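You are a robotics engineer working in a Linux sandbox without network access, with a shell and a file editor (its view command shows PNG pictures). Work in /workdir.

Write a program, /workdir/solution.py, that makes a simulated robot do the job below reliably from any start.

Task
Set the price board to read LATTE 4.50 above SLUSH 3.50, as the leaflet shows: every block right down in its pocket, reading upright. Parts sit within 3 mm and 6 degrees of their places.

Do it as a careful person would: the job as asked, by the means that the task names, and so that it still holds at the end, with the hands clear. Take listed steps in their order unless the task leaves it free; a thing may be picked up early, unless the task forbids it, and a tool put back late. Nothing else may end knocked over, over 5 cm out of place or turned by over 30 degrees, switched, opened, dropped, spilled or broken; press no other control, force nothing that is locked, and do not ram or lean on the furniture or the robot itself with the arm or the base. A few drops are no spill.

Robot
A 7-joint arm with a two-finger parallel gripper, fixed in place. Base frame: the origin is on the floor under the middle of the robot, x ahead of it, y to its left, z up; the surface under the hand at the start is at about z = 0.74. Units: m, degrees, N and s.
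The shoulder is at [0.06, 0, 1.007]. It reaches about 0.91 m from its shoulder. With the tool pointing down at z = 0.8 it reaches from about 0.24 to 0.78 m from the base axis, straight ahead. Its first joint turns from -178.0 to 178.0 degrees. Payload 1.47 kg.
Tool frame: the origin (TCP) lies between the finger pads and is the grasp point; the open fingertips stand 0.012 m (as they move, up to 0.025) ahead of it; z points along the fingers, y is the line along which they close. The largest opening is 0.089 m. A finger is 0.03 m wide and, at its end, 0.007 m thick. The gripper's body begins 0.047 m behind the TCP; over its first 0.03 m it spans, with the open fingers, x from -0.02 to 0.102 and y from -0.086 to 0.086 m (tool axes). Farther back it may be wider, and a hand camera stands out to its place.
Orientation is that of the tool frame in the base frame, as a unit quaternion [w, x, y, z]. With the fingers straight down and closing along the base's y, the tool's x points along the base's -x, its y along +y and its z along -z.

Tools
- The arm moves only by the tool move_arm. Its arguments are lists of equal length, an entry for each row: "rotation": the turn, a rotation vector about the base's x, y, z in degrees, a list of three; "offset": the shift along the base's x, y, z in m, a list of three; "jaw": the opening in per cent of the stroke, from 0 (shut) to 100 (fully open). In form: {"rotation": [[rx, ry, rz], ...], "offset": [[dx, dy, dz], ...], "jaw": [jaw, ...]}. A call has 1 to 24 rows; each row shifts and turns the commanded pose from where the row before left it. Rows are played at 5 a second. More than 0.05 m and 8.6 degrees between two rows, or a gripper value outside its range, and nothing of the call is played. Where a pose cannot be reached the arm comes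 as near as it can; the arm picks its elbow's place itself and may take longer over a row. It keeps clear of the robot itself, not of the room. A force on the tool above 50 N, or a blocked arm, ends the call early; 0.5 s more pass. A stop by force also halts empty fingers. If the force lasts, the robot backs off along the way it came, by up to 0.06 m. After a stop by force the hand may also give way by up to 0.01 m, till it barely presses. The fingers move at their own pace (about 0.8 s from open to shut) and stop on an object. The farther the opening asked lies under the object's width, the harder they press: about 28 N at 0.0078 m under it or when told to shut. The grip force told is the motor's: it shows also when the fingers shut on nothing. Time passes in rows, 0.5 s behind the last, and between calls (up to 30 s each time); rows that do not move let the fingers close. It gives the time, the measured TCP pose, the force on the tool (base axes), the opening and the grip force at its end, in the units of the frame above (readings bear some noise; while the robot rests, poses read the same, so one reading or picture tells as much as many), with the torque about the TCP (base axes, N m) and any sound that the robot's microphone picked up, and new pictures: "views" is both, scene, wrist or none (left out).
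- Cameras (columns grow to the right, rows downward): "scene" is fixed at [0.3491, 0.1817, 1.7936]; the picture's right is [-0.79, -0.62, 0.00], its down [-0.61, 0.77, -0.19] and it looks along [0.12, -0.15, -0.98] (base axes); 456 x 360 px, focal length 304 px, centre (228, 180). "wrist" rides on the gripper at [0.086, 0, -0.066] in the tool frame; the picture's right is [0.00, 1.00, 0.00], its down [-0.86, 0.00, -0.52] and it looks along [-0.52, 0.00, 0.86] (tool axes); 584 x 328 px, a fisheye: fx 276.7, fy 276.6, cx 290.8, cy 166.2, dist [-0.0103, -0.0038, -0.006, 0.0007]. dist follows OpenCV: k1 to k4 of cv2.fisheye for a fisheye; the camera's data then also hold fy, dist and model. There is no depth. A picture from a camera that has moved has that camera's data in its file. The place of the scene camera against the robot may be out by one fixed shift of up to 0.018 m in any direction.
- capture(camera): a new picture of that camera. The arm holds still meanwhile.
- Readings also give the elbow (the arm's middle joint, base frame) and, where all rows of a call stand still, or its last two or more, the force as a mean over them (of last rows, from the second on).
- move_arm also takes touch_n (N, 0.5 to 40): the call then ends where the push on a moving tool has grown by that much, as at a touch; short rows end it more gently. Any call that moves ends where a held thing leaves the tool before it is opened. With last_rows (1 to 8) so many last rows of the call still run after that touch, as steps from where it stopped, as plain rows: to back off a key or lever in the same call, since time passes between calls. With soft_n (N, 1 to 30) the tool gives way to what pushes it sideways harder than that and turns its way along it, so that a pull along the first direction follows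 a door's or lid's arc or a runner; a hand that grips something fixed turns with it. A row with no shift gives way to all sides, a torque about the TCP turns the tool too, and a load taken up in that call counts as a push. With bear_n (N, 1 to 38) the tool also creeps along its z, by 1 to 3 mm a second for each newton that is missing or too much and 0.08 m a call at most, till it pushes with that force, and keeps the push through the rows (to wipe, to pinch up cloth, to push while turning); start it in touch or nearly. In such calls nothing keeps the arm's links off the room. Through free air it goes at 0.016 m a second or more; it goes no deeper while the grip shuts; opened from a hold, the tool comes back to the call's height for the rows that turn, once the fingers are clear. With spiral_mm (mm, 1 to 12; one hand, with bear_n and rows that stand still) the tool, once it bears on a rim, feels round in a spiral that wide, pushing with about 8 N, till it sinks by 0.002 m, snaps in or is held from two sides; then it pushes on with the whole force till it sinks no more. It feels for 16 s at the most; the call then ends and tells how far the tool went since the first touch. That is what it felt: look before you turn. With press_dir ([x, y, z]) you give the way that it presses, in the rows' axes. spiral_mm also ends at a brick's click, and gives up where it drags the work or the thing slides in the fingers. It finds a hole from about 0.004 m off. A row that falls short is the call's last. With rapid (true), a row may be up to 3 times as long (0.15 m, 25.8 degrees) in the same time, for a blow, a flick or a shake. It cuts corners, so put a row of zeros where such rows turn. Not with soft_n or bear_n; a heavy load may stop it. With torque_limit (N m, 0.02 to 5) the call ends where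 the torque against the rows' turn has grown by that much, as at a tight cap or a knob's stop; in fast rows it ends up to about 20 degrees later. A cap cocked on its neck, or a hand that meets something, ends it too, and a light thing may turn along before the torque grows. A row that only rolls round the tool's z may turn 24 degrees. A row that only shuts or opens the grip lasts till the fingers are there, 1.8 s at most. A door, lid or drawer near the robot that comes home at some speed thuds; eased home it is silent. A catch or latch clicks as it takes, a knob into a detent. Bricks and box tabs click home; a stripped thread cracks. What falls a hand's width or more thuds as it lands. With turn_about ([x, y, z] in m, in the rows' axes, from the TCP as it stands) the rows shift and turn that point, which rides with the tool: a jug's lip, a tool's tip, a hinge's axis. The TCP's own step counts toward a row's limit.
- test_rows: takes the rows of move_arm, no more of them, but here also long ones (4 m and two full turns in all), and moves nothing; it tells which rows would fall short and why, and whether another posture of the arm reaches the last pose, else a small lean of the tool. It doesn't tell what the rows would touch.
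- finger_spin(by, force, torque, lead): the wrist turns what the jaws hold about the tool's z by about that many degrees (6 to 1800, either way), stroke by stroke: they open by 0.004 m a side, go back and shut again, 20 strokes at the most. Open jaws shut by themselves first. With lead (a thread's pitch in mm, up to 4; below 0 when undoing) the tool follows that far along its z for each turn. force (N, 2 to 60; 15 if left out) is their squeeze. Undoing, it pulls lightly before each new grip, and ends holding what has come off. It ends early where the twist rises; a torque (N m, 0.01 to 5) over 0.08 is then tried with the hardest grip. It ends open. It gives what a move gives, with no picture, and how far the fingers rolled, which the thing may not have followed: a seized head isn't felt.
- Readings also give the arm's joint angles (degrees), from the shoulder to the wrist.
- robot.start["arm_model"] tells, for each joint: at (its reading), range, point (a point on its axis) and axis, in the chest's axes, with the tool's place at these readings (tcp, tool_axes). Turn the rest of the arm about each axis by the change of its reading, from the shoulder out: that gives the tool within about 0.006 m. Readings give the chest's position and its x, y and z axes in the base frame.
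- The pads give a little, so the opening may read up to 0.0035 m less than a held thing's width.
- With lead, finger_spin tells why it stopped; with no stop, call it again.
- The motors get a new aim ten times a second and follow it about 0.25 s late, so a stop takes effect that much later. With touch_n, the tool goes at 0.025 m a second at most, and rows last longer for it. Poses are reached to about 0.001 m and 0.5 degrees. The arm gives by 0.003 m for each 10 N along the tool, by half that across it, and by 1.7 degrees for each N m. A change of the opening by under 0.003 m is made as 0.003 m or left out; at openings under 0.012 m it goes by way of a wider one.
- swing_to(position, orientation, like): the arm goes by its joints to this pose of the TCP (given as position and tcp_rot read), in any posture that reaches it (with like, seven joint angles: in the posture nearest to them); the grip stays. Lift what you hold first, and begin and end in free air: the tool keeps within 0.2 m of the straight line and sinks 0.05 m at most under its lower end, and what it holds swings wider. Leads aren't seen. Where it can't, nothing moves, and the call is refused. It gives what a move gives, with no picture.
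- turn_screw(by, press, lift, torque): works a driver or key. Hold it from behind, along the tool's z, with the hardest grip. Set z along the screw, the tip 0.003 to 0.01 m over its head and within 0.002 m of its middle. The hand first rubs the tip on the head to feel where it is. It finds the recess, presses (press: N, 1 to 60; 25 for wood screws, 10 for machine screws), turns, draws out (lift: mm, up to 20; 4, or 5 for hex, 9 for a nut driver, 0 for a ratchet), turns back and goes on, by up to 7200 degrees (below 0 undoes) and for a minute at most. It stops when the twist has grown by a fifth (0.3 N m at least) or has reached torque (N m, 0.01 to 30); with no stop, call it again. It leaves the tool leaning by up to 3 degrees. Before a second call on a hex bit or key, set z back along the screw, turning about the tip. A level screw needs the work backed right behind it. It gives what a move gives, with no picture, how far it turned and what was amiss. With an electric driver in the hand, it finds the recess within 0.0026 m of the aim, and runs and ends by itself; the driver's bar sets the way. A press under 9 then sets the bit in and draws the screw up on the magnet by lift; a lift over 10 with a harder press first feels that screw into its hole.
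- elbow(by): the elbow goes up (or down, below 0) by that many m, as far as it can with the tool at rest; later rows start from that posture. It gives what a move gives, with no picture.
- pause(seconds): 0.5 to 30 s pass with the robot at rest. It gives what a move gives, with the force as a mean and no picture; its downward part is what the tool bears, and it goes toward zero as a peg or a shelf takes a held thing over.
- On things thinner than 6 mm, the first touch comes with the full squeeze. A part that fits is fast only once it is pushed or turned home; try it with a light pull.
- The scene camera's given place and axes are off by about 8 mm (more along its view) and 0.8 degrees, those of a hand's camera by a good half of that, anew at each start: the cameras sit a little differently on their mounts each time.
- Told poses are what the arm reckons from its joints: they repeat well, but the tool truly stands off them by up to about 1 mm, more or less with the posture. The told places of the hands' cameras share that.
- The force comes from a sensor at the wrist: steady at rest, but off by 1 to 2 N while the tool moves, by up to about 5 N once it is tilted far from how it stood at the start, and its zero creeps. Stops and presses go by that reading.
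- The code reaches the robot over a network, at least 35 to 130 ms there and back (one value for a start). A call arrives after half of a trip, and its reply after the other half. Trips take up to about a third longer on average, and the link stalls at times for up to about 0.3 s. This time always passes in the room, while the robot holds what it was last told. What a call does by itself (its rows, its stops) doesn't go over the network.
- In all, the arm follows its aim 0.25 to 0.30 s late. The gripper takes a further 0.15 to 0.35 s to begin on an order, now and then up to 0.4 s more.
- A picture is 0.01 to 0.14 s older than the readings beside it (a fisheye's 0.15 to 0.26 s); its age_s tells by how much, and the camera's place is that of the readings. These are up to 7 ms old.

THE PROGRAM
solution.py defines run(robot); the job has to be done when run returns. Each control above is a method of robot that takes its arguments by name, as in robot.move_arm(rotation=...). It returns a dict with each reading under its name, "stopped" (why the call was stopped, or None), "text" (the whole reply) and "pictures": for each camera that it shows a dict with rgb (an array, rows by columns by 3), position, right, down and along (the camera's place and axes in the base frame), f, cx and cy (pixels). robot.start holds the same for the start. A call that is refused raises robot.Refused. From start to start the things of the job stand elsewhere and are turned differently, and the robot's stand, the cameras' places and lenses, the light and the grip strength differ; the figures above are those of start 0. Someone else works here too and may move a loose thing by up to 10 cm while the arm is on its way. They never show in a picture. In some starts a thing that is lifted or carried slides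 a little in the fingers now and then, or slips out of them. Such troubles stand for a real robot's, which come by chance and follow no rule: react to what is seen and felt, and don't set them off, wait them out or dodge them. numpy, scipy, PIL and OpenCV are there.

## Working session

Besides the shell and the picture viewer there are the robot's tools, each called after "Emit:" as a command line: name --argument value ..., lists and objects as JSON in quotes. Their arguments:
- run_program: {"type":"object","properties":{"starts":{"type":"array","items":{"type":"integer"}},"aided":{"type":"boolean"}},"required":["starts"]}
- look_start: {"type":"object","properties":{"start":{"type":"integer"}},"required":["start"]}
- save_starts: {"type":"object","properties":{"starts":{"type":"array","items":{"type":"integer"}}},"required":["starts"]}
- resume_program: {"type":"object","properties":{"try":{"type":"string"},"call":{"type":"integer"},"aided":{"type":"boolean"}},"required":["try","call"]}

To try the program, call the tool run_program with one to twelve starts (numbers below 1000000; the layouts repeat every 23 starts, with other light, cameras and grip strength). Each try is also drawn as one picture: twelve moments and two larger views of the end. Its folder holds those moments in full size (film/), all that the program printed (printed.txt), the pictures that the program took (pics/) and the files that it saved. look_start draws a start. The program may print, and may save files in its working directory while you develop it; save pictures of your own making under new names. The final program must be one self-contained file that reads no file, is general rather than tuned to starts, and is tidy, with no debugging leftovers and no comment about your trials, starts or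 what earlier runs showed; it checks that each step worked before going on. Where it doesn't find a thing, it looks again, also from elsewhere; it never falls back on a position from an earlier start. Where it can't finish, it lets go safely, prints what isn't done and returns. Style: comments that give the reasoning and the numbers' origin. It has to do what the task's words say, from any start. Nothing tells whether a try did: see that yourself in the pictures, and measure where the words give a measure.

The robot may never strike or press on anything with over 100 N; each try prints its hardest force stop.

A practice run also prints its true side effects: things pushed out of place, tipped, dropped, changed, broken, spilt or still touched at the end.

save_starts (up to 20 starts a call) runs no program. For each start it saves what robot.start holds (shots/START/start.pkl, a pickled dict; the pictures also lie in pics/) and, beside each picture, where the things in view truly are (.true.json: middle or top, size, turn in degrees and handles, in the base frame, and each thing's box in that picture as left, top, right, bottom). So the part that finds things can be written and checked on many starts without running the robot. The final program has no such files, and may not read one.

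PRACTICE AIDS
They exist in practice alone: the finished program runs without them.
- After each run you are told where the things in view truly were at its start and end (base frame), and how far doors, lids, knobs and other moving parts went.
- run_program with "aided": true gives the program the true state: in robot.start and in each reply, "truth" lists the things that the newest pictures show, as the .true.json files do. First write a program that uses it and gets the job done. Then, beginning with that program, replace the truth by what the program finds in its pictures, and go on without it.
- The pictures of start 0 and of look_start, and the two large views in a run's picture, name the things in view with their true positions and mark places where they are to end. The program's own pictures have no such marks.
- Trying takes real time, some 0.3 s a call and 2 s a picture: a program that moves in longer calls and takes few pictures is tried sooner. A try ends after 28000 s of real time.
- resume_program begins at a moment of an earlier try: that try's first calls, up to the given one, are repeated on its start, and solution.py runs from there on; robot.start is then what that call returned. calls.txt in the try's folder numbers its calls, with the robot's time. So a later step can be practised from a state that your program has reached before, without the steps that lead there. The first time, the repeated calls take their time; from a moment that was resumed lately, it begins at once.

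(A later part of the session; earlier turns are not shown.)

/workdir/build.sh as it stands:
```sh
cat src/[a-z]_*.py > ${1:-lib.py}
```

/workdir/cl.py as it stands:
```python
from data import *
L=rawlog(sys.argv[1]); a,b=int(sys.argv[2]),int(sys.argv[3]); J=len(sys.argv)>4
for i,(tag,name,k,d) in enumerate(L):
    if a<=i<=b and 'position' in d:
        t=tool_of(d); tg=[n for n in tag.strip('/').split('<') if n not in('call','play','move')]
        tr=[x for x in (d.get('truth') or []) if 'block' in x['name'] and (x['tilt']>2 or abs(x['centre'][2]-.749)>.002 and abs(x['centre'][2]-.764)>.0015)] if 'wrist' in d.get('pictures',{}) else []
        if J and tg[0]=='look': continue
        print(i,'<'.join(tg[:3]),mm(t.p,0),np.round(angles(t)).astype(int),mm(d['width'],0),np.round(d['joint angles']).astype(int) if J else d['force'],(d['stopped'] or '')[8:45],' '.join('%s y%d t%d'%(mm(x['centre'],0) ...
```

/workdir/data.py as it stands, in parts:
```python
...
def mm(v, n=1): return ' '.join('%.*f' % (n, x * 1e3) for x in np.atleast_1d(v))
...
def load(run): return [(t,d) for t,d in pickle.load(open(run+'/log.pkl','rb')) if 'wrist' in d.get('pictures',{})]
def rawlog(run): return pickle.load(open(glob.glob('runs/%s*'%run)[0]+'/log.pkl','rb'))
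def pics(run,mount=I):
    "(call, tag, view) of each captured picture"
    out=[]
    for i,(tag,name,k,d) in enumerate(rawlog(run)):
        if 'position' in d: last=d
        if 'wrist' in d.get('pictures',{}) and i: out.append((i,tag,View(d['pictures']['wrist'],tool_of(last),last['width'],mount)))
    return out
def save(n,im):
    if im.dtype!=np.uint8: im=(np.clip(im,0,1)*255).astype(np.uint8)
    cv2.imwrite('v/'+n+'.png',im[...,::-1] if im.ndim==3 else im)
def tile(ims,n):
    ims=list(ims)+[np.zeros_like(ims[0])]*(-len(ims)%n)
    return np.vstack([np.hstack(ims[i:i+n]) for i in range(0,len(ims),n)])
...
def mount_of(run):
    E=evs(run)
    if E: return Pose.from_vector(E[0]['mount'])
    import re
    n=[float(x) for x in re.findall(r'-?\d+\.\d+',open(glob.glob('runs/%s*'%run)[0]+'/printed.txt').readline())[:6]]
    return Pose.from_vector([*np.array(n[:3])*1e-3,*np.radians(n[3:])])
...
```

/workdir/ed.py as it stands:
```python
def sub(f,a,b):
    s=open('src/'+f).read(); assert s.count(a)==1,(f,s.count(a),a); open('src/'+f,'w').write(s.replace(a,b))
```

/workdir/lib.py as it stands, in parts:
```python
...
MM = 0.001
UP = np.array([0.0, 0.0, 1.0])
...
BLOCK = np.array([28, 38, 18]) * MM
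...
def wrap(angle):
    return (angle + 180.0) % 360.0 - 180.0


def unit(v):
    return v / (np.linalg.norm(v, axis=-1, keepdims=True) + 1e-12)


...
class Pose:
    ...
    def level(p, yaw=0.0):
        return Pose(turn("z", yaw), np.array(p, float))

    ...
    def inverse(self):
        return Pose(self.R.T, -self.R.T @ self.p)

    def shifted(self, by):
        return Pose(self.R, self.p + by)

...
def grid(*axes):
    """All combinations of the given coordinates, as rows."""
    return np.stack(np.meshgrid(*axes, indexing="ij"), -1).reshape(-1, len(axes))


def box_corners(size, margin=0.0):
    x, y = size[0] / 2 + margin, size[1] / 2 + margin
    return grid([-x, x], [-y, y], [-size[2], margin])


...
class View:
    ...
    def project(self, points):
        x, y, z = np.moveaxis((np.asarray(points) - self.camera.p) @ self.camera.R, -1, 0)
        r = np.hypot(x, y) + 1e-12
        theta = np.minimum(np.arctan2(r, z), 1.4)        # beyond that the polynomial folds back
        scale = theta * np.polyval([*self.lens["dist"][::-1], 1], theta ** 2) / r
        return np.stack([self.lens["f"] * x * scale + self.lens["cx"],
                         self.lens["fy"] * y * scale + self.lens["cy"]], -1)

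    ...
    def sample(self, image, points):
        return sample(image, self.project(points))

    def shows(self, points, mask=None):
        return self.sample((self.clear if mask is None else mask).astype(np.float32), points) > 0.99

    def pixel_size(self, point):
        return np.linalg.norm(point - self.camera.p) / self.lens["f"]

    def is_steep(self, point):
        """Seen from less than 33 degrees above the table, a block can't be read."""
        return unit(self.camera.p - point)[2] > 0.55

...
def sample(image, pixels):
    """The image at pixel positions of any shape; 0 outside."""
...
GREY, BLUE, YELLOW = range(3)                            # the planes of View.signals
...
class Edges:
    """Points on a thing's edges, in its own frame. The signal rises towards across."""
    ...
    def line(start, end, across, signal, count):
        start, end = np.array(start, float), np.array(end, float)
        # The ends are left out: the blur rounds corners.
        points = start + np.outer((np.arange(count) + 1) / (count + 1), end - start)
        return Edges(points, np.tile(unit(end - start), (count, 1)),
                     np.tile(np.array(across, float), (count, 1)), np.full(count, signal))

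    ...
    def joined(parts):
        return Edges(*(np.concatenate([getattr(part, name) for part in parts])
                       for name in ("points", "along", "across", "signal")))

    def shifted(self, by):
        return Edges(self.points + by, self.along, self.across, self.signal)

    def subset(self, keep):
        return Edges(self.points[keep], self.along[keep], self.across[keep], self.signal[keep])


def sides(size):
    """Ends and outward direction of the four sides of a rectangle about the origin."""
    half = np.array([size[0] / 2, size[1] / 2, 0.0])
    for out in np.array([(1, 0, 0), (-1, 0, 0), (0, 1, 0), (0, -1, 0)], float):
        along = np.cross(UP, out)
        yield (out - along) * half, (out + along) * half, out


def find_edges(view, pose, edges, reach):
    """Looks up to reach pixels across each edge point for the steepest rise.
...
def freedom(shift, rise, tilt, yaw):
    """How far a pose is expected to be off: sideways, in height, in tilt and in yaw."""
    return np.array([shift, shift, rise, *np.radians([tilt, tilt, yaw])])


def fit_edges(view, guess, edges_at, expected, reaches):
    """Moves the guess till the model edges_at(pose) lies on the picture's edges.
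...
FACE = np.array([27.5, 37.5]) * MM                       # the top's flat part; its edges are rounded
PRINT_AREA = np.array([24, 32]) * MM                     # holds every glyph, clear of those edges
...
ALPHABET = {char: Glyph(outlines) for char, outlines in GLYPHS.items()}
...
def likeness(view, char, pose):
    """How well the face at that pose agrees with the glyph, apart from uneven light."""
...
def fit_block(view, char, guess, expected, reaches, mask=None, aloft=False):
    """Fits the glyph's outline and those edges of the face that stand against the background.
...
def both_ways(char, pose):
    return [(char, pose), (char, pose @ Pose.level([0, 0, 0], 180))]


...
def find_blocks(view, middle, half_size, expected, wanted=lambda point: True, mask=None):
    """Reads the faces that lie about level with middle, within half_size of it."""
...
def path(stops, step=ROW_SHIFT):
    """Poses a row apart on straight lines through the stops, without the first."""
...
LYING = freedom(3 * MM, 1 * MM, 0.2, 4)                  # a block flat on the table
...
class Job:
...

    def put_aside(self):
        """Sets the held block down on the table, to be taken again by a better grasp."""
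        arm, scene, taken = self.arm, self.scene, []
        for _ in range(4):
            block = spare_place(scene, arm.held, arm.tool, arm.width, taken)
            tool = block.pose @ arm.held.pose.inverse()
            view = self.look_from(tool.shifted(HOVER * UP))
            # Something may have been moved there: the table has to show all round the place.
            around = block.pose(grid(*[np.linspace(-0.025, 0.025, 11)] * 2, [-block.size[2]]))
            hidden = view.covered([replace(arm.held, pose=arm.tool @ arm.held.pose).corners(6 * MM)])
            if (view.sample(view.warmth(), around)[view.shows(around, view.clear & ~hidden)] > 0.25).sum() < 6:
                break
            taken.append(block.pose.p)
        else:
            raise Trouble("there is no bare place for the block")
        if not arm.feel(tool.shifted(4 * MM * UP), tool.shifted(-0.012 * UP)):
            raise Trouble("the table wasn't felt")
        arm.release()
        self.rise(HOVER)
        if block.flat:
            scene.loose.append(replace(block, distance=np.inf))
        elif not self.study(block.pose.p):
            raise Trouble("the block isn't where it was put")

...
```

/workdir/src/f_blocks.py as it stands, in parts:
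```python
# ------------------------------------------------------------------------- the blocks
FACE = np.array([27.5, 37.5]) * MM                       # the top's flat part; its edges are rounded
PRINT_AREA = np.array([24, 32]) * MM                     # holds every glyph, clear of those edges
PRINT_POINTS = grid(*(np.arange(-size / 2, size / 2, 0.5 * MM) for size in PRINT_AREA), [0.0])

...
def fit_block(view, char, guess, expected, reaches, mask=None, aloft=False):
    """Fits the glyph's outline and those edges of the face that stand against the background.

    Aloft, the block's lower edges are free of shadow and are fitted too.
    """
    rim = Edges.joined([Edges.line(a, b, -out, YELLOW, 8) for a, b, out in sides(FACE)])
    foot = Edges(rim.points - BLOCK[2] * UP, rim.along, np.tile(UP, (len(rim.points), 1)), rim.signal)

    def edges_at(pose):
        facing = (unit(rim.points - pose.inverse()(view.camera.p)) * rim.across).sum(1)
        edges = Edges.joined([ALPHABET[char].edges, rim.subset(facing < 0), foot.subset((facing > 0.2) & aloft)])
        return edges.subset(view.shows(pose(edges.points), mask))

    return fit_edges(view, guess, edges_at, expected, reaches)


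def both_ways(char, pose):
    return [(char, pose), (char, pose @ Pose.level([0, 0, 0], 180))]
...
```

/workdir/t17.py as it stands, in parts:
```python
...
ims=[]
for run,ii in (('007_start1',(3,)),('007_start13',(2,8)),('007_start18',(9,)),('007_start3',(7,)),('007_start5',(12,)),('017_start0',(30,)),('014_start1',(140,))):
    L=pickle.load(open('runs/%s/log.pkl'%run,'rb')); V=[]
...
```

```bash
cd /workdir && python cl.py 019_start16 26 72 | cut -c1-170; python - <<'EOF'
import json,numpy as np
for i in range(23):
    T=json.load(open(f'shots/{i}/pics/000_scene.true.json'))['things']; b=[x for x in T if 'board' in x['name']][0]
    print(i,' '.join('%5d'%((x['yaw']-b['yaw']+180)%360-180) for x in T if 'block' in x['name']))
print('      '+'     '.join('LATTE450SLUSH350'))
EOF
```

```text
26 go<look_from<calibrate_camera 601 104 882 [-80   0   0] 89 [0.1, -0.2, -0.1]  
27 look<look_from<calibrate_camera 601 104 881 [-80   0   0] 89 [0.1, -0.1, 0.0]  
28 go<look_from<take_stock 583 97 912 [ 3 20  0] 89 [-0.2, 0.1, -0.6]  
29 look<look_from<take_stock 583 97 912 [ 3 20  0] 89 [-0.2, 0.1, -0.6]  
30 go<look_from<take_stock 600 104 890 [11 20  0] 89 [-0.3, 0.1, -0.5]  
31 look<look_from<take_stock 600 104 890 [11 20  0] 89 [-0.2, 0.0, -0.5]  
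32 go<look_from<take_stock 357 297 970 [45 25  0] 89 [-0.2, 0.1, -0.6]  
33 look<look_from<take_stock 357 296 970 [45 25  0] 89 [-0.1, 0.1, -0.5]  
34 go<look_from<take_stock 478 36 971 [ 5 25  0] 89 [-0.3, 0.2, -0.5]  
35 look<look_from<take_stock 478 37 971 [ 5 25  0] 89 [-0.3, 0.2, -0.6]  
36 go<look_from<study 464 -80 840 [124   0   0] 89 [0.0, -0.1, 0.2]  
37 look<look_from<study 464 -80 840 [124   0   0] 89 [0.1, -0.1, 0.1]  
38 go<look_from<study 463 -81 840 [33  0  0] 89 [0.1, -0.2, 0.0]  
39 look<look_from<study 463 -81 840 [34  0  0] 89 [0.1, -0.1, 0.0]  
40 go<look_from<study 463 -81 840 [-56   0   0] 89 [0.2, 0.1, 0.0]  
41 look<look_from<study 463 -81 840 [-56   0   0] 89 [0.2, -0.1, 0.2]  
42 go<look_from<study 463 -82 840 [-147    0    0] 89 [0.0, 0.0, 0.1]  
43 look<look_from<study 463 -82 840 [-147    0    0] 89 [0.1, 0.0, 0.0]  
44 go<look_from<look_at 623 -256 817 [-97   0   0] 52 [0.1, 0.0, 0.2]  
45 look<look_from<look_at 623 -256 817 [-97   0   0] 52 [0.1, 0.1, 0.0]  
46 feel<take<take 623 -256 773 [-97   0   0] 52 [0.0, 0.0, 0.1]  
47 grip<take<take 623 -256 773 [-97   0   0] 38 [0.2, 0.0, 0.4]  
48 go<rise<take 623 -256 818 [-97   0   0] 38 [0.0, 0.1, -0.1]  
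49 go<set_block<set_block 674 185 819 [-86   0   0] 38 [0.1, -0.1, -0.1]  
50 look<sight<sight 674 186 819 [-86   0   0] 38 [0.1, 0.0, -0.1]  675 185 795 y-86 t0
51 feel<set_block<set_block 674 185 795 [-87  -2   0] 38 [-0.1, 0.1, 0.6] in row 7: the force on the tool chang 
52 look<sight<sight 674 185 795 [-87  -2   0] 38 [0.0, 0.0, 0.3]  674 185 771 y-87 t2
53 go<set_block<set_block 650 183 798 [-86  -1   0] 38 [0.1, 0.2, 0.0]  
54 go<set_block<set_block 650 183 798 [-86  -1   0] 38 [0.3, 0.2, 0.0]  
55 feel<set_block<set_block 650 183 794 [-87  -1   0] 38 [-0.4, 0.1, 0.3] in row 5: the force on the tool chang 
56 feel<push<set_block 650 184 788 [-87  -1   1] 38 [0.9, 1.8, -0.4] in row 1: the force on the tool chang 
57 grip<release<set_block 648 183 789 [-87  -1   0] 50 [0.1, 0.1, 0.0]  
58 go<rise<set_block 649 183 833 [-87  -1   0] 50 [0.2, 0.1, 0.0]  
59 look<see_home<see_home 649 183 833 [-87  -1   0] 50 [0.1, 0.1, -0.1]  
60 go<look_from<look_at 704 -226 818 [-10   0   0] 53 [0.1, 0.2, 0.1]  
61 look<look_from<look_at 704 -226 818 [-10   0   0] 53 [0.1, 0.1, 0.1]  
62 feel<take<take 702 -227 773 [-10   0   0] 53 [0.0, 0.1, 0.0]  
63 grip<take<take 702 -227 773 [-10   0   0] 22 [-0.1, 0.2, 0.1]  
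64 grip<take<take 702 -227 773 [-10   0   0] 52 [-0.1, 0.1, 0.1]  
65 go<rise<stand_clear 703 -227 850 [-10   0   0] 52 [0.0, 0.2, 0.1]  
66 go<look_from<take_stock 582 98 912 [ 4 20  0] 89 [-0.1, 0.2, -0.5]  
67 look<look_from<take_stock 582 97 913 [ 4 20  0] 89 [-0.1, 0.1, -0.5]  
68 go<look_from<look_at 594 457 817 [-90   0   0] 52 [0.1, 0.3, -0.1]  
69 look<look_from<look_at 594 457 817 [-90   0   0] 52 [0.0, 0.2, 0.0]  
70 feel<take<take 594 457 772 [-89   0   0] 52 [0.1, 0.2, 0.3]  
71 grip<take<take 594 457 773 [-89   0   0] 38 [0.0, 0.0, 0.3]  
72 go<rise<take 594 458 818 [-89   0   0] 38 [0.0, 0.1, -0.1]  
0   -26   -24  -127     4    18     4  -119  -129    44    -3    79     6   -48  -130   122
1    28   -11   -90   -13    33     3   -81   -89   -87   -16    81    29   -86   -16     1
2     3    46   -99    -2    29    95   -52  -130   -65   -26    94    28   -95     3   -42
3   -31    20  -105     0     0    16   -81  -119   -81    15    89  -178   -75   137     4
4    -4     7   -83     6    -8    32   -92   -67   -76    30    95   -16   153     8   -35
5     4    40  -111    22    14    46   -88   -78   -98   -43   110    61  -111   -14   -30
6   168  -162    99  -175  -159  -160   111    79   118   164   -63  -134    82  -160  -155
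7   -19    -7  -101    -9   -13    11   -74   -80   -88   -46   104   -16   -50    63    40
8    23    37  -115     1    12    41  -103   -82   -56   -45   120    35   -49   147    -4
9    13    -1   -75    17    21    -9   -83   -64  -102    -5   108    49  -103     9   -73
10   -15    21  -116     2    23     3   -47   -76  -108    -3   -38    22   -91    -7   -34
11   -19    -4  -107     7     9    42   -94   -82  -108    19   105   137   -88   -15   -32
12    19    22   -81    -8    -7   -20   -96  -121  -115   -34    88     3   -91  -100   -40
13   -26   -19   -98    20    -9    12  -117   -80   -91    23   110    -4   -71   -92   -24
14   -24    -4  -167    23     4    21  -113  -127  -104  -177    91    36   -58    31   -47
15    25    16  -120     5    14     7  -126  -170   -82   -48    77    39   -83   -14   -32
16    -2     1  -104   -11   -30     7   -70  -102   167   -19    55    -3   -41    75    -3
17     1    24  -100   -18     5    16  -111  -142   -95    -3    64    41   -50   173   -35
18     0    16   -86   -13     7    22   -91  -137  -111     7    86    -4   -79     3     0
19     3   -15  -110    56    18    10   -60  -104   -79   -22  -153    27   -64  -157  -145
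20   -22    21   -87    17    20    30  -114   -93   -90   -15    67   -91   -54   -61     3
21    -3     6   -72    -1    15    18  -106  -138   -64    -3    88   -17   -79   178    -7
22   -18    26  -102    25    12   179   -94   -55   -79    10    -1    50  -105    -4     1
      L     A     T     T     E     4     5     0     S     L     U     S     H     3     5     0
```

View /workdir/runs/019_start16/film.png

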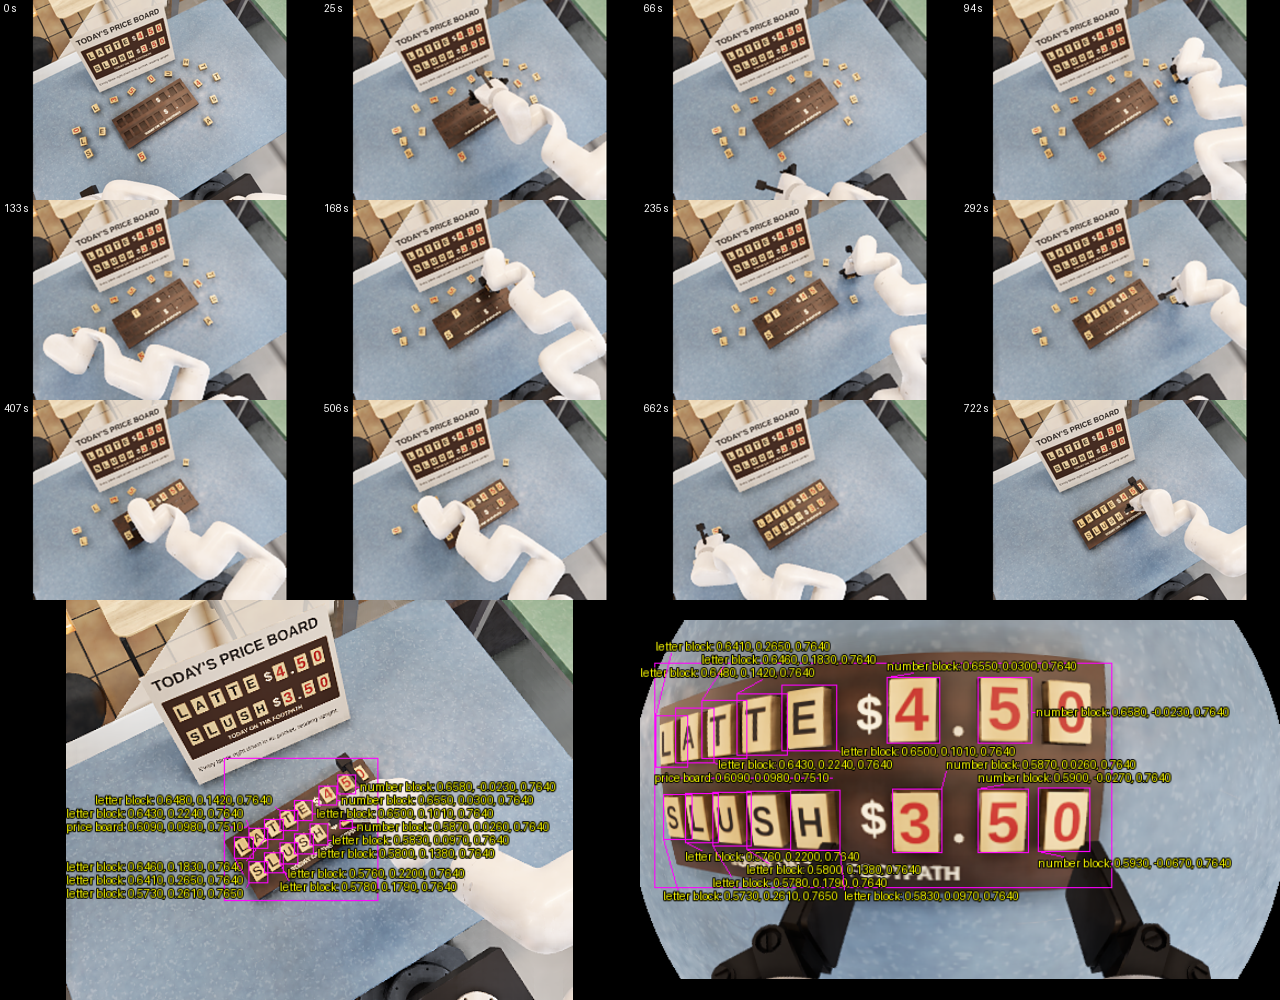

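```bash
cd /workdir && cat > t19.py <<'EOF'
from data import *
from multiprocessing import Pool
def cost(v,char,pose,aloft):
    f=fit_block(v,char,pose,freedom(1*MM,1*MM,1 if aloft else .2,2),(2,1.5,1.5),aloft=aloft)
    found,normal,w=find_edges(v,f.pose,f.edges,1.5)
    miss=((v.project(f.pose(f.edges.points))-found)*normal).sum(1)
    for s in range(3):
        m=f.edges.signal==s
        if w[m].sum()>0: miss[m]-=(w*miss)[m].sum()/w[m].sum()
    return (w*np.log1p((miss/.3)**2)).sum(),likeness(v,char,f.pose),f
def one(run):
    P=pics(run,mount_of(run)); L=rawlog(run); rows=[]
    for i,tag,v in P:
        T=[x for x in L[i][3].get('truth') or [] if 'block' in x['name']]
        if not T or not('look_at' in tag or 'survey' in tag or 'calib' in tag): continue
        for b in find_blocks(v,np.r_[v.camera.p[:2],.758],.25,LYING):
            if b.char not in 'H0S': continue
            x=min(T,key=lambda x:np.linalg.norm(x['centre'][:2]-b.pose.p[:2]))
            if np.linalg.norm(x['centre'][:2]-b.pose.p[:2])>.006 or abs(x['centre'][2]-.749)>.001: continue
            right=abs(wrap(b.pose.yaw-x['yaw']))<90
            (_,a),(_,c)=both_ways(b.char,b.pose)
            if not right: a,c=c,a
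            ca,la,fa=cost(v,b.char,a,False); cc,lc,fc=cost(v,b.char,c,False)
            loc=a.inverse()(v.camera.p)
            rows.append((run,i,b.char,right,b.distance,cc-ca,la-lc,np.degrees(np.arctan2(loc[1],loc[0])),unit(loc)[2],'look_at' in tag))
    return rows
if __name__=='__main__':
    R=sum(Pool(4).map(one,['019_start1','019_start2','019_start4','019_start16','014_start6','017_start0']),[]); pickle.dump(R,open('v/sym.pkl','wb'))
    for ch in 'SH0':
        for lo,hi in((0,.15),(.15,.2),(.2,.27),(.27,.5)):
            r=[x for x in R if x[2]==ch and lo<x[4]<=hi]
            if r: e=np.array([x[5] for x in r]); l=np.array([x[6] for x in r]); print(ch,lo,hi,len(r),'read right %.2f'%np.mean([x[3] for x in r]),'edge ok %.2f'%(e>0).mean(),np.percentile(e,[0,10,50,90]).round(1),'lik ok %.2f'%(l>0).mean(),np.percentile(l*1e3,[0,10,50,90]).round(1))
EOF
nproc; time OMP_NUM_THREADS=1 python t19.py
```

```text
2
S 0 0.15 3 read right 1.00 edge ok 1.00 [34.3 34.5 35.6 54. ] lik ok 1.00 [124.4 126.4 134.2 136.8]
S 0.15 0.2 15 read right 1.00 edge ok 1.00 [14.8 21.  30.3 45.9] lik ok 1.00 [ 50.9  53.   63.4 102. ]
S 0.2 0.27 4 read right 1.00 edge ok 1.00 [ 8.7 10.5 19.3 35.7] lik ok 1.00 [39.3 39.9 43.6 51.6]
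S 0.27 0.5 22 read right 1.00 edge ok 1.00 [ 4.9  6.8 20.3 30.7] lik ok 1.00 [30.5 33.4 46.1 55.7]
H 0 0.15 2 read right 0.50 edge ok 0.50 [-7.5 -4.3  8.6 21.4] lik ok 1.00 [20.9 21.8 25.4 29. ]
H 0.15 0.2 8 read right 0.38 edge ok 1.00 [ 2.6  3.5  7.8 14.8] lik ok 1.00 [ 8.3 11.2 16.6 21.2]
H 0.2 0.27 1 read right 1.00 edge ok 1.00 [7.8 7.8 7.8 7.8] lik ok 1.00 [9.5 9.5 9.5 9.5]
H 0.27 0.5 11 read right 0.55 edge ok 1.00 [2.1 2.1 4.  5.7] lik ok 1.00 [ 3.1  4.6  6.2 11.6]
0 0.15 0.2 11 read right 0.55 edge ok 0.73 [-19.7 -17.9  11.   22.7] lik ok 0.64 [-3.1 -2.9  0.8  2.4]
0 0.2 0.27 2 read right 1.00 edge ok 1.00 [8.1 8.2 8.5 8.8] lik ok 1.00 [2.1 2.1 2.2 2.2]
0 0.27 0.5 6 read right 0.83 edge ok 1.00 [1.5 1.6 3.1 5.1] lik ok 1.00 [0.6 1.4 3.  5.8]
real	0m11.226s
user	0m15.927s
sys	0m3.745s
```

```bash
cd /workdir && cat > t20.py <<'EOF'
from data import *
from multiprocessing import Pool
def one(run):
    P=pics(run,mount_of(run)); L=rawlog(run); rows=[]
    for i,tag,v in P:
        T=[x for x in L[i][3].get('truth') or [] if 'block' in x['name']]
        if not T or 'survey' in tag: continue
        for k,x in enumerate(T):
            if 'number' not in x['name'] or x['tilt']>4: continue
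            g=Pose.level(np.add(x['centre'],[0,0,.009]),x['yaw'])
            if np.linalg.norm(g.p-v.camera.p)>.22 or not v.is_steep(g.p) or not v.shows(g(box_corners([*PRINT_AREA,0]))).all(): continue
            if likeness(v,'0',g)<.6: continue
            f=fit_block(v,'0',g,freedom(2*MM,1*MM,1,2),(4,3,2,1.5)); 
            if likeness(v,'0',f.pose)<.93: continue
            # glyph only, symmetric about its own middle
            E=ALPHABET['0'].edges
            p=fit_edges(v,f.pose,lambda pose:E,freedom(1*MM,.3*MM,.2,1),(2,1.5)).pose@Pose.level([*ALPHABET['0'].middle,0])
            rim=Edges.joined([Edges.line(a,b,-o,YELLOW,8) for a,b,o in sides(FACE)])
            found,normal,w=find_edges(v,p,rim,3); 
            px=v.project(p(rim.points)); per=((v.project(p(rim.points-1*MM*rim.across))-px)*normal).sum(1)
            off=((found-px)*normal).sum(1)/per; w=w*v.shows(p(rim.points))
            loc=p.inverse()(v.camera.p); fac=(unit(rim.points-loc)*rim.across).sum(1)
            o=[np.median(off[s*8:s*8+8][w[s*8:s*8+8]>.3]) if (w[s*8:s*8+8]>.3).sum()>3 else np.nan for s in range(4)]
            gr=grid(np.arange(-22,22,.2)*MM,np.arange(-17,17,.2)*MM,[0.])[:,[1,0,2]]*[1,-1,1]
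            rows.append((run,i,tag.split('<')[3] if tag.count('<')>3 else tag,x['centre'][2],loc,o,fac[4::8],v.sample(v.rgb,p(gr)).reshape(220,170,3)))
    return rows
if __name__=='__main__':
    R=sum(Pool(2).map(one,['019_start1','019_start2','019_start4','019_start16','014_start6']),[]); pickle.dump(R,open('v/zero.pkl','wb')); print(len(R))
    for r in R:
        if abs(r[3]-.764)>.002 : print(r[0][4:],r[1],r[2],r[3],mm(r[4],0),' '.join('%5.2f%s'%(o,'*' if f<0 else ' ') for o,f in zip(r[5],r[6])))
    m=np.mean([r[7]/np.median(r[7]) for r in R if np.linalg.norm(r[4])<.16],0); m/=m.max()
    save('a',cv2.resize(np.hstack([m,.5+3*(m-m[::-1,::-1])]),None,fx=3,fy=3))
EOF
time OMP_NUM_THREADS=1 python t20.py
```

```text
25
start1 285 look_from 0.749 -40 86 154 -0.10*  0.07   0.54  -0.47*
start1 348 look_from 0.749 46 -3 167  0.52  -0.67* -0.17*  0.03*
start1 359 look_from 0.749 90 2 125  0.62  -0.80* -0.15* -0.08*
start2 164 look_from 0.749 -6 142 128  0.20* -0.20*  1.24  -0.41*
start2 212 look_from 0.749 90 0 128  1.11  -0.78* -0.22*  0.10*
start4 147 look_from 0.749 -87 -0 124 -0.27*  0.80  -0.26* -0.07*
start16 69 look_from 0.749 110 108 130  1.05  -0.99*  0.85  -0.54*
start16 240 look_from 0.749 28 148 142  0.33  -0.56*  1.20  -0.60*
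start16 260 look_from 0.749 54 -43 144  0.77  -0.67* -0.39*  0.43 
start16 300 look_from 0.749 29 147 142  0.43  -0.56*  1.20  -0.60*
start16 305 look_from 0.749 13 149 129  0.28* -0.46*  1.49  -0.59*
start16 351 look_from 0.749 45 145 152  0.49  -0.65*  1.15  -0.63*
start16 378 look_from 0.749 21 0 165  0.77  -0.36* -0.03*  0.04*
start16 389 look_from 0.749 87 -1 127  1.04  -0.72* -0.12*  0.03*
start16 392 look_from 0.749 -86 -0 128 -0.17*  0.74  -0.17*  0.10*
start6 264 look_from 0.749 -37 144 147 -0.06* -0.06   1.04  -0.73*
start6 290 look_from 0.749 129 -58 157  1.11  -0.97* -0.45*  0.43 
start6 316 look_from 0.749 -14 106 158  0.11* -0.17   0.68  -0.45*
start6 340 look_from 0.749 7 41 175  0.21* -0.41* -0.00  -0.21*
start6 349 look_from 0.749 97 -2 130  0.99  -0.79* -0.25* -0.03*
real	0m3.630s
user	0m5.083s
sys	0m0.947s
```

View /workdir/v/a.png

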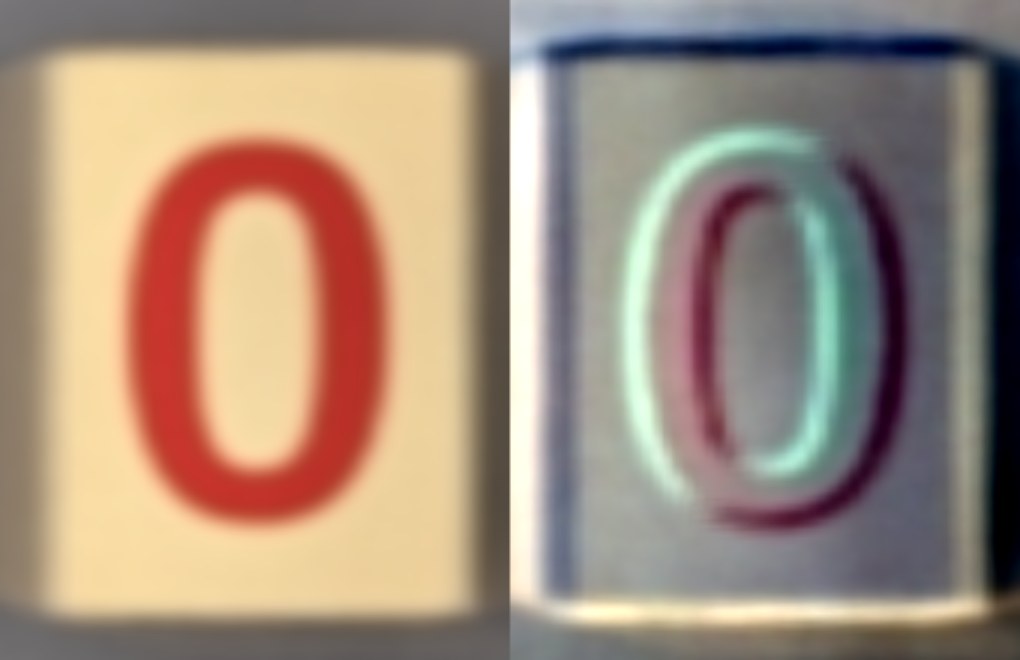

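```bash
cd /workdir && ls start0 start0/pics runs/019_start16 runs/019_start16/film | head -50; python -c "
import json; d=json.load(open('shots/0/pics/000_scene.true.json')); print({k:(v if k!='things' else v[:3]) for k,v in d.items()})"
```

```text
runs/019_start16:
calls.txt
ev.pkl
film
film.png
log.pkl
pics
printed.txt
solution.py

runs/019_start16/film:
00_0s.png
01_25s.png
02_66s.png
03_94s.png
04_133s.png
05_168s.png
06_235s.png
07_292s.png
08_407s.png
09_506s.png
10_662s.png
11_722s.png

start0:
pics

start0/pics:
000_scene.json
000_scene.png
000_wrist.json
000_wrist.png
{'time_s': 0.0, 'things': [{'name': 'price board', 'centre': [0.597, 0.089, 0.751], 'size': [0.39, 0.16, 0.022], 'yaw': -90.0, 'tilt': 0, 'foot_top_z': [0.74, 0.762], 'box': [130, 121, 237, 236]}, {'name': 'letter block', 'centre': [0.747, 0.346, 0.749], 'size': [0.028, 0.038, 0.018], 'yaw': -116.0, 'tilt': 0, 'foot_top_z': [0.74, 0.758], 'box': [97, 202, 110, 215]}, {'name': 'letter block', 'centre': [0.525, -0.15, 0.749], 'size': [0.028, 0.038, 0.018], 'yaw': -114.0, 'tilt': 0, 'foot_top_z': [0.74, 0.758], 'box': [237, 131, 245, 145]}]}
```

View /workdir/start0/pics/000_scene.png

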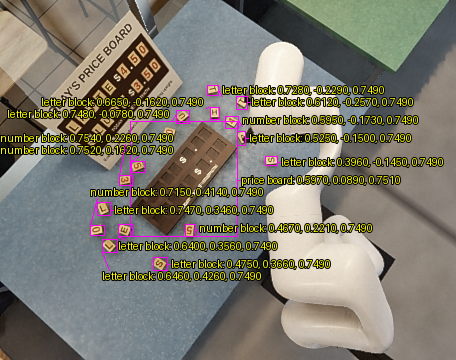

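```bash
cd /workdir && cp -r src src_v2 && python - <<'EOF'
from ed import sub
sub('f_blocks.py','''FACE = np.array([27.5, 37.5]) * MM                       # the top's flat part; its edges are rounded
PRINT_AREA = np.array([24, 32]) * MM                     # holds every glyph, clear of those edges
''','''ROUNDING = 1 * MM                                        # of a block's edges, by how their outlines shift
FACE = BLOCK[:2] - 2.3 * ROUNDING                        # the top's flat part, as pictures show it
PRINT_AREA = np.array([24, 32]) * MM                     # holds every glyph, clear of those edges
''')
sub('f_blocks.py','''    rim = Edges.joined([Edges.line(a, b, -out, YELLOW, 8) for a, b, out in sides(FACE)])
    foot = Edges(rim.points - BLOCK[2] * UP, rim.along, np.tile(UP, (len(rim.points), 1)), rim.signal)

    def edges_at(pose):
        facing = (unit(rim.points - pose.inverse()(view.camera.p)) * rim.across).sum(1)
        edges = Edges.joined([ALPHABET[char].edges, rim.subset(facing < 0), foot.subset((facing > 0.2) & aloft)])
        return edges.subset(view.shows(pose(edges.points), mask))
''','''    rim = Edges.joined([Edges.line(a, b, -out, YELLOW, 8) for a, b, out in sides(FACE)])

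    def edges_at(pose):
        sight = unit(rim.points - pose.inverse()(view.camera.p))
        facing = (sight * rim.across).sum(1)
        # An outline runs where the line of sight grazes the rounding.
        out = unit(np.cross(sight, rim.along))
        upper = Edges(rim.points + ROUNDING * (out - UP), rim.along, -out, rim.signal)
        lower = upper.shifted((2 * ROUNDING - BLOCK[2]) * UP)
        edges = Edges.joined([ALPHABET[char].edges, upper.subset(facing < 0), lower.subset((facing > 0.2) & aloft)])
        return edges.subset(view.shows(pose(edges.points), mask))
''')
EOF
sh build.sh; python - <<'EOF'
import sys; sys.path.insert(0,'/workdir')
from data import *
for a,b,o in sides(FACE): print(o,np.cross(-UP,unit(b-a)))
EOF
OMP_NUM_THREADS=1 python t19.py; python - <<'EOF'
import pickle,numpy as np
for x in pickle.load(open('/workdir/v/sym.pkl','rb')):
    if x[2] in 'H0' and x[4]<.22: print(x[0],x[1],x[2],'%.3f %6.1f %6.1f az %4.0f el %.2f'%(x[4],x[5],x[6]*1e3,x[7],x[8]))
EOF
```

```text
[1. 0. 0.] [1. 0. 0.]
[-1.  0.  0.] [-1.  0.  0.]
[0. 1. 0.] [ 0.  1. -0.]
[ 0. -1.  0.] [ 0. -1.  0.]
S 0 0.15 3 read right 1.00 edge ok 1.00 [44.3 44.5 45.2 54.8] lik ok 1.00 [102.6 105.  114.5 117.8]
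S 0.15 0.2 15 read right 1.00 edge ok 1.00 [24.9 27.5 37.5 51.9] lik ok 1.00 [47.  49.  65.8 85.4]
S 0.2 0.27 4 read right 1.00 edge ok 1.00 [11.5 14.6 25.7 33.6] lik ok 1.00 [38.1 38.6 42.7 55.2]
S 0.27 0.5 22 read right 1.00 edge ok 1.00 [ 6.   8.6 19.3 26.2] lik ok 1.00 [31.4 34.3 45.7 54.5]
H 0 0.15 2 read right 0.50 edge ok 1.00 [14.7 15.4 18.2 21. ] lik ok 1.00 [19.4 19.9 22.  24.1]
H 0.15 0.2 8 read right 0.38 edge ok 1.00 [ 5.7  6.3 10.2 14.3] lik ok 1.00 [ 8.6 12.9 16.  19.4]
H 0.2 0.27 1 read right 1.00 edge ok 1.00 [7.6 7.6 7.6 7.6] lik ok 1.00 [10.2 10.2 10.2 10.2]
H 0.27 0.5 11 read right 0.55 edge ok 1.00 [2.2 2.2 3.9 5.5] lik ok 1.00 [ 3.6  3.9  5.8 10.8]
0 0.15 0.2 12 read right 0.58 edge ok 0.75 [-12.6  -6.   13.6  22.4] lik ok 0.67 [-3.9 -3.6  1.4  3.8]
0 0.2 0.27 2 read right 1.00 edge ok 1.00 [7.2 7.3 8.  8.7] lik ok 1.00 [2.4 2.4 2.6 2.8]
0 0.27 0.5 6 read right 0.83 edge ok 1.00 [1.3 1.4 2.3 4.1] lik ok 1.00 [1.  1.4 3.1 5.7]
019_start1 121 H 0.155    5.7   17.0 az  180 el 0.84
019_start1 285 0 0.180    6.0    1.9 az  116 el 0.85
019_start1 348 0 0.173   22.7    2.6 az   -4 el 0.97
019_start1 359 0 0.155   18.1   -2.9 az    2 el 0.82
019_start1 362 0 0.154  -12.6   -3.6 az -179 el 0.83
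019_start2 110 H 0.157    6.6   15.6 az -178 el 0.83
019_start2 164 0 0.192   23.5    4.1 az   93 el 0.68
019_start2 212 0 0.157   19.3    3.9 az    0 el 0.83
019_start4 65 H 0.142   14.7   24.6 az -171 el 0.89
019_start4 147 0 0.153   -0.0    1.1 az  180 el 0.83
019_start4 164 H 0.205    7.6   10.2 az  160 el 0.62
019_start4 181 H 0.152   16.7   16.4 az    0 el 0.83
019_start16 61 H 0.153   12.9   14.7 az   50 el 0.86
019_start16 69 0 0.201    8.9    2.8 az   44 el 0.65
019_start16 116 H 0.188    7.6    8.6 az  -21 el 0.69
019_start16 218 H 0.141   21.7   19.4 az   -6 el 0.93
019_start16 260 0 0.160    9.1    1.7 az  -38 el 0.90
019_start16 305 0 0.198    3.3    0.5 az   85 el 0.66
019_start16 321 H 0.156    8.1   20.6 az  180 el 0.92
019_start16 331 H 0.154   13.3   18.9 az -179 el 0.85
019_start16 378 0 0.167   19.7    2.6 az    2 el 0.99
019_start16 389 0 0.155   18.2   -0.6 az   -1 el 0.84
019_start16 392 0 0.155   -6.7   -3.9 az  180 el 0.84
017_start0 326 H 0.168   12.2   15.1 az  -91 el 0.75
```

```bash
cd /workdir && cat > t21.py <<'EOF'
from data import *
from multiprocessing import Pool
def one(run):
    P=pics(run,mount_of(run)); L=rawlog(run); rows=[]
    for i,tag,v in P:
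        T=[x for x in L[i][3].get('truth') or [] if 'block' in x['name']]
        if not T or not('look_at' in tag or 'put_aside' in tag or 'study' in tag or 'calib' in tag): continue
        for b in find_blocks(v,np.r_[v.camera.p[:2],.758],.16,LYING):
            x=min(T,key=lambda x:np.linalg.norm(x['centre'][:2]-b.pose.p[:2]))
            if b.distance>.21 or np.linalg.norm(x['centre'][:2]-b.pose.p[:2])>.006 or abs(x['centre'][2]-.749)>.001: continue
            g=b.pose if abs(wrap(b.pose.yaw-x['yaw']))<90 else b.pose@Pose.level([0,0,0],180)
            E=ALPHABET[b.char].edges
            p=fit_edges(v,g,lambda pose:E,freedom(1*MM,.2*MM,.1,1),(2,1.5)).pose
            f=fit_block(v,b.char,p,freedom(1e-7,1e-7,1e-5,1e-5),(2,)); rim=f.edges.subset(f.edges.signal==YELLOW)
            if len(rim.points)<3: continue
            found,normal,w=find_edges(v,p,rim,2.5)
            px=v.project(p(rim.points)); per=((v.project(p(rim.points-1*MM*rim.across))-px)*normal).sum(1)
            off=((found-px)*normal).sum(1)/per
            out=np.cross(rim.along,UP)
            for o in ((1,0,0),(-1,0,0),(0,1,0),(0,-1,0)):
                m=(out@o>.9)&(w>.3)
                if m.sum()>3: rows.append((run,i,b.char,o[:2],np.median(off[m]),-rim.across[m][:,2].mean(),v.pixel_size(p.p)*1e3,(p.R@o)[:2]))
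    return rows
if __name__=='__main__':
    R=sum(Pool(2).map(one,['019_start1','019_start2','019_start4','019_start16','014_start6','014_start1','017_start0']),[]); pickle.dump(R,open('v/rim.pkl','wb')); print(len(R))
    C=list(ALPHABET); A=np.zeros((len(R),2*len(C)+6)); y=np.array([r[4] for r in R])
    for k,r in enumerate(R): j=C.index(r[2]); A[k,2*j:2*j+2]=r[3]; A[k,-6:]=abs(r[3][0]),abs(r[3][1]),r[5],r[6]-.6,*r[7]
    x=least_squares(lambda x:A@x-y,np.zeros(A.shape[1]),loss='soft_l1',f_scale=.1).x; res=A@x-y
    print({c:(x[2*j:2*j+2].round(2).tolist(),sum(r[2]==c for r in R)) for j,c in enumerate(C)}); print('bx by theta px lightx lighty',x[-6:].round(2),'res',np.percentile(abs(res),[50,90,99]).round(2))
    for run in sorted(set(r[0] for r in R)): m=np.array([r[0]==run for r in R]); print(run,np.median(res[m]).round(2),res[m].std().round(2))
EOF
time OMP_NUM_THREADS=1 python t21.py
```

```text
495
{'L': ([-0.02, -0.05], 71), 'A': ([-0.41, -0.09], 24), 'T': ([-0.09, -0.06], 61), 'E': ([-0.06, -0.08], 36), 'S': ([0.43, -0.1], 123), 'U': ([0.09, 0.04], 25), 'H': ([-0.01, 0.0], 35), '4': ([-0.51, -0.09], 15), '5': ([0.24, 0.04], 35), '3': ([-0.04, 0.04], 30), '0': ([-0.01, -0.09], 40)}
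bx by theta px lightx lighty [-0.02  0.01 -0.34 -0.09  0.07 -0.02] res [0.04 0.12 0.22]
017_start0 0.02 0.05
019_start1 0.02 0.07
019_start16 -0.03 0.06
019_start2 -0.05 0.08
019_start4 0.0 0.08
real	0m10.558s
user	0m14.221s
sys	0m1.509s
```

```bash
cd /workdir && python - <<'EOF'
from ed import sub
sub('f_blocks.py','ROUNDING = 1 * MM                                        #','ROUNDING = 1.5 * MM                                      #')
sub('f_blocks.py',"FACE = BLOCK[:2] - 2.3 * ROUNDING                        # the top's flat part, as pictures show it","FACE = BLOCK[:2] - 2 * ROUNDING - 0.3 * MM               # the top's flat part, as pictures show it")
EOF
sh build.sh; OMP_NUM_THREADS=1 python t21.py; cat src/a_iglyphs.py | head -5
```

```text
493
{'L': ([-0.03, -0.05], 71), 'A': ([-0.41, -0.08], 24), 'T': ([-0.09, -0.05], 61), 'E': ([-0.06, -0.09], 36), 'S': ([0.42, -0.09], 123), 'U': ([0.08, 0.03], 25), 'H': ([-0.01, 0.01], 35), '4': ([-0.51, -0.09], 15), '5': ([0.24, 0.04], 34), '3': ([-0.04, 0.03], 30), '0': ([-0.02, -0.08], 39)}
bx by theta px lightx lighty [ 0.01  0.04 -0.08 -0.13  0.07 -0.02] res [0.04 0.12 0.22]
017_start0 0.02 0.06
019_start1 0.02 0.07
019_start16 -0.03 0.06
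019_start2 -0.04 0.08
019_start4 0.01 0.08
# The glyphs' outlines (then their holes) in 0.1 mm on the block's face, traced from
# averaged close-ups. The S is wider in its lower bowl, which tells which way up it is.
GLYPHS = {
    "L": "-81,-116 92,-116 92,-78 -34,-78 -34,116 -81,116",
    "A": "-106,-102 -59,-102 -42,-50 33,-50 50,-100 91,-100 18,99 -30,99 / 24,-18 -33,-18 -5,69",
```

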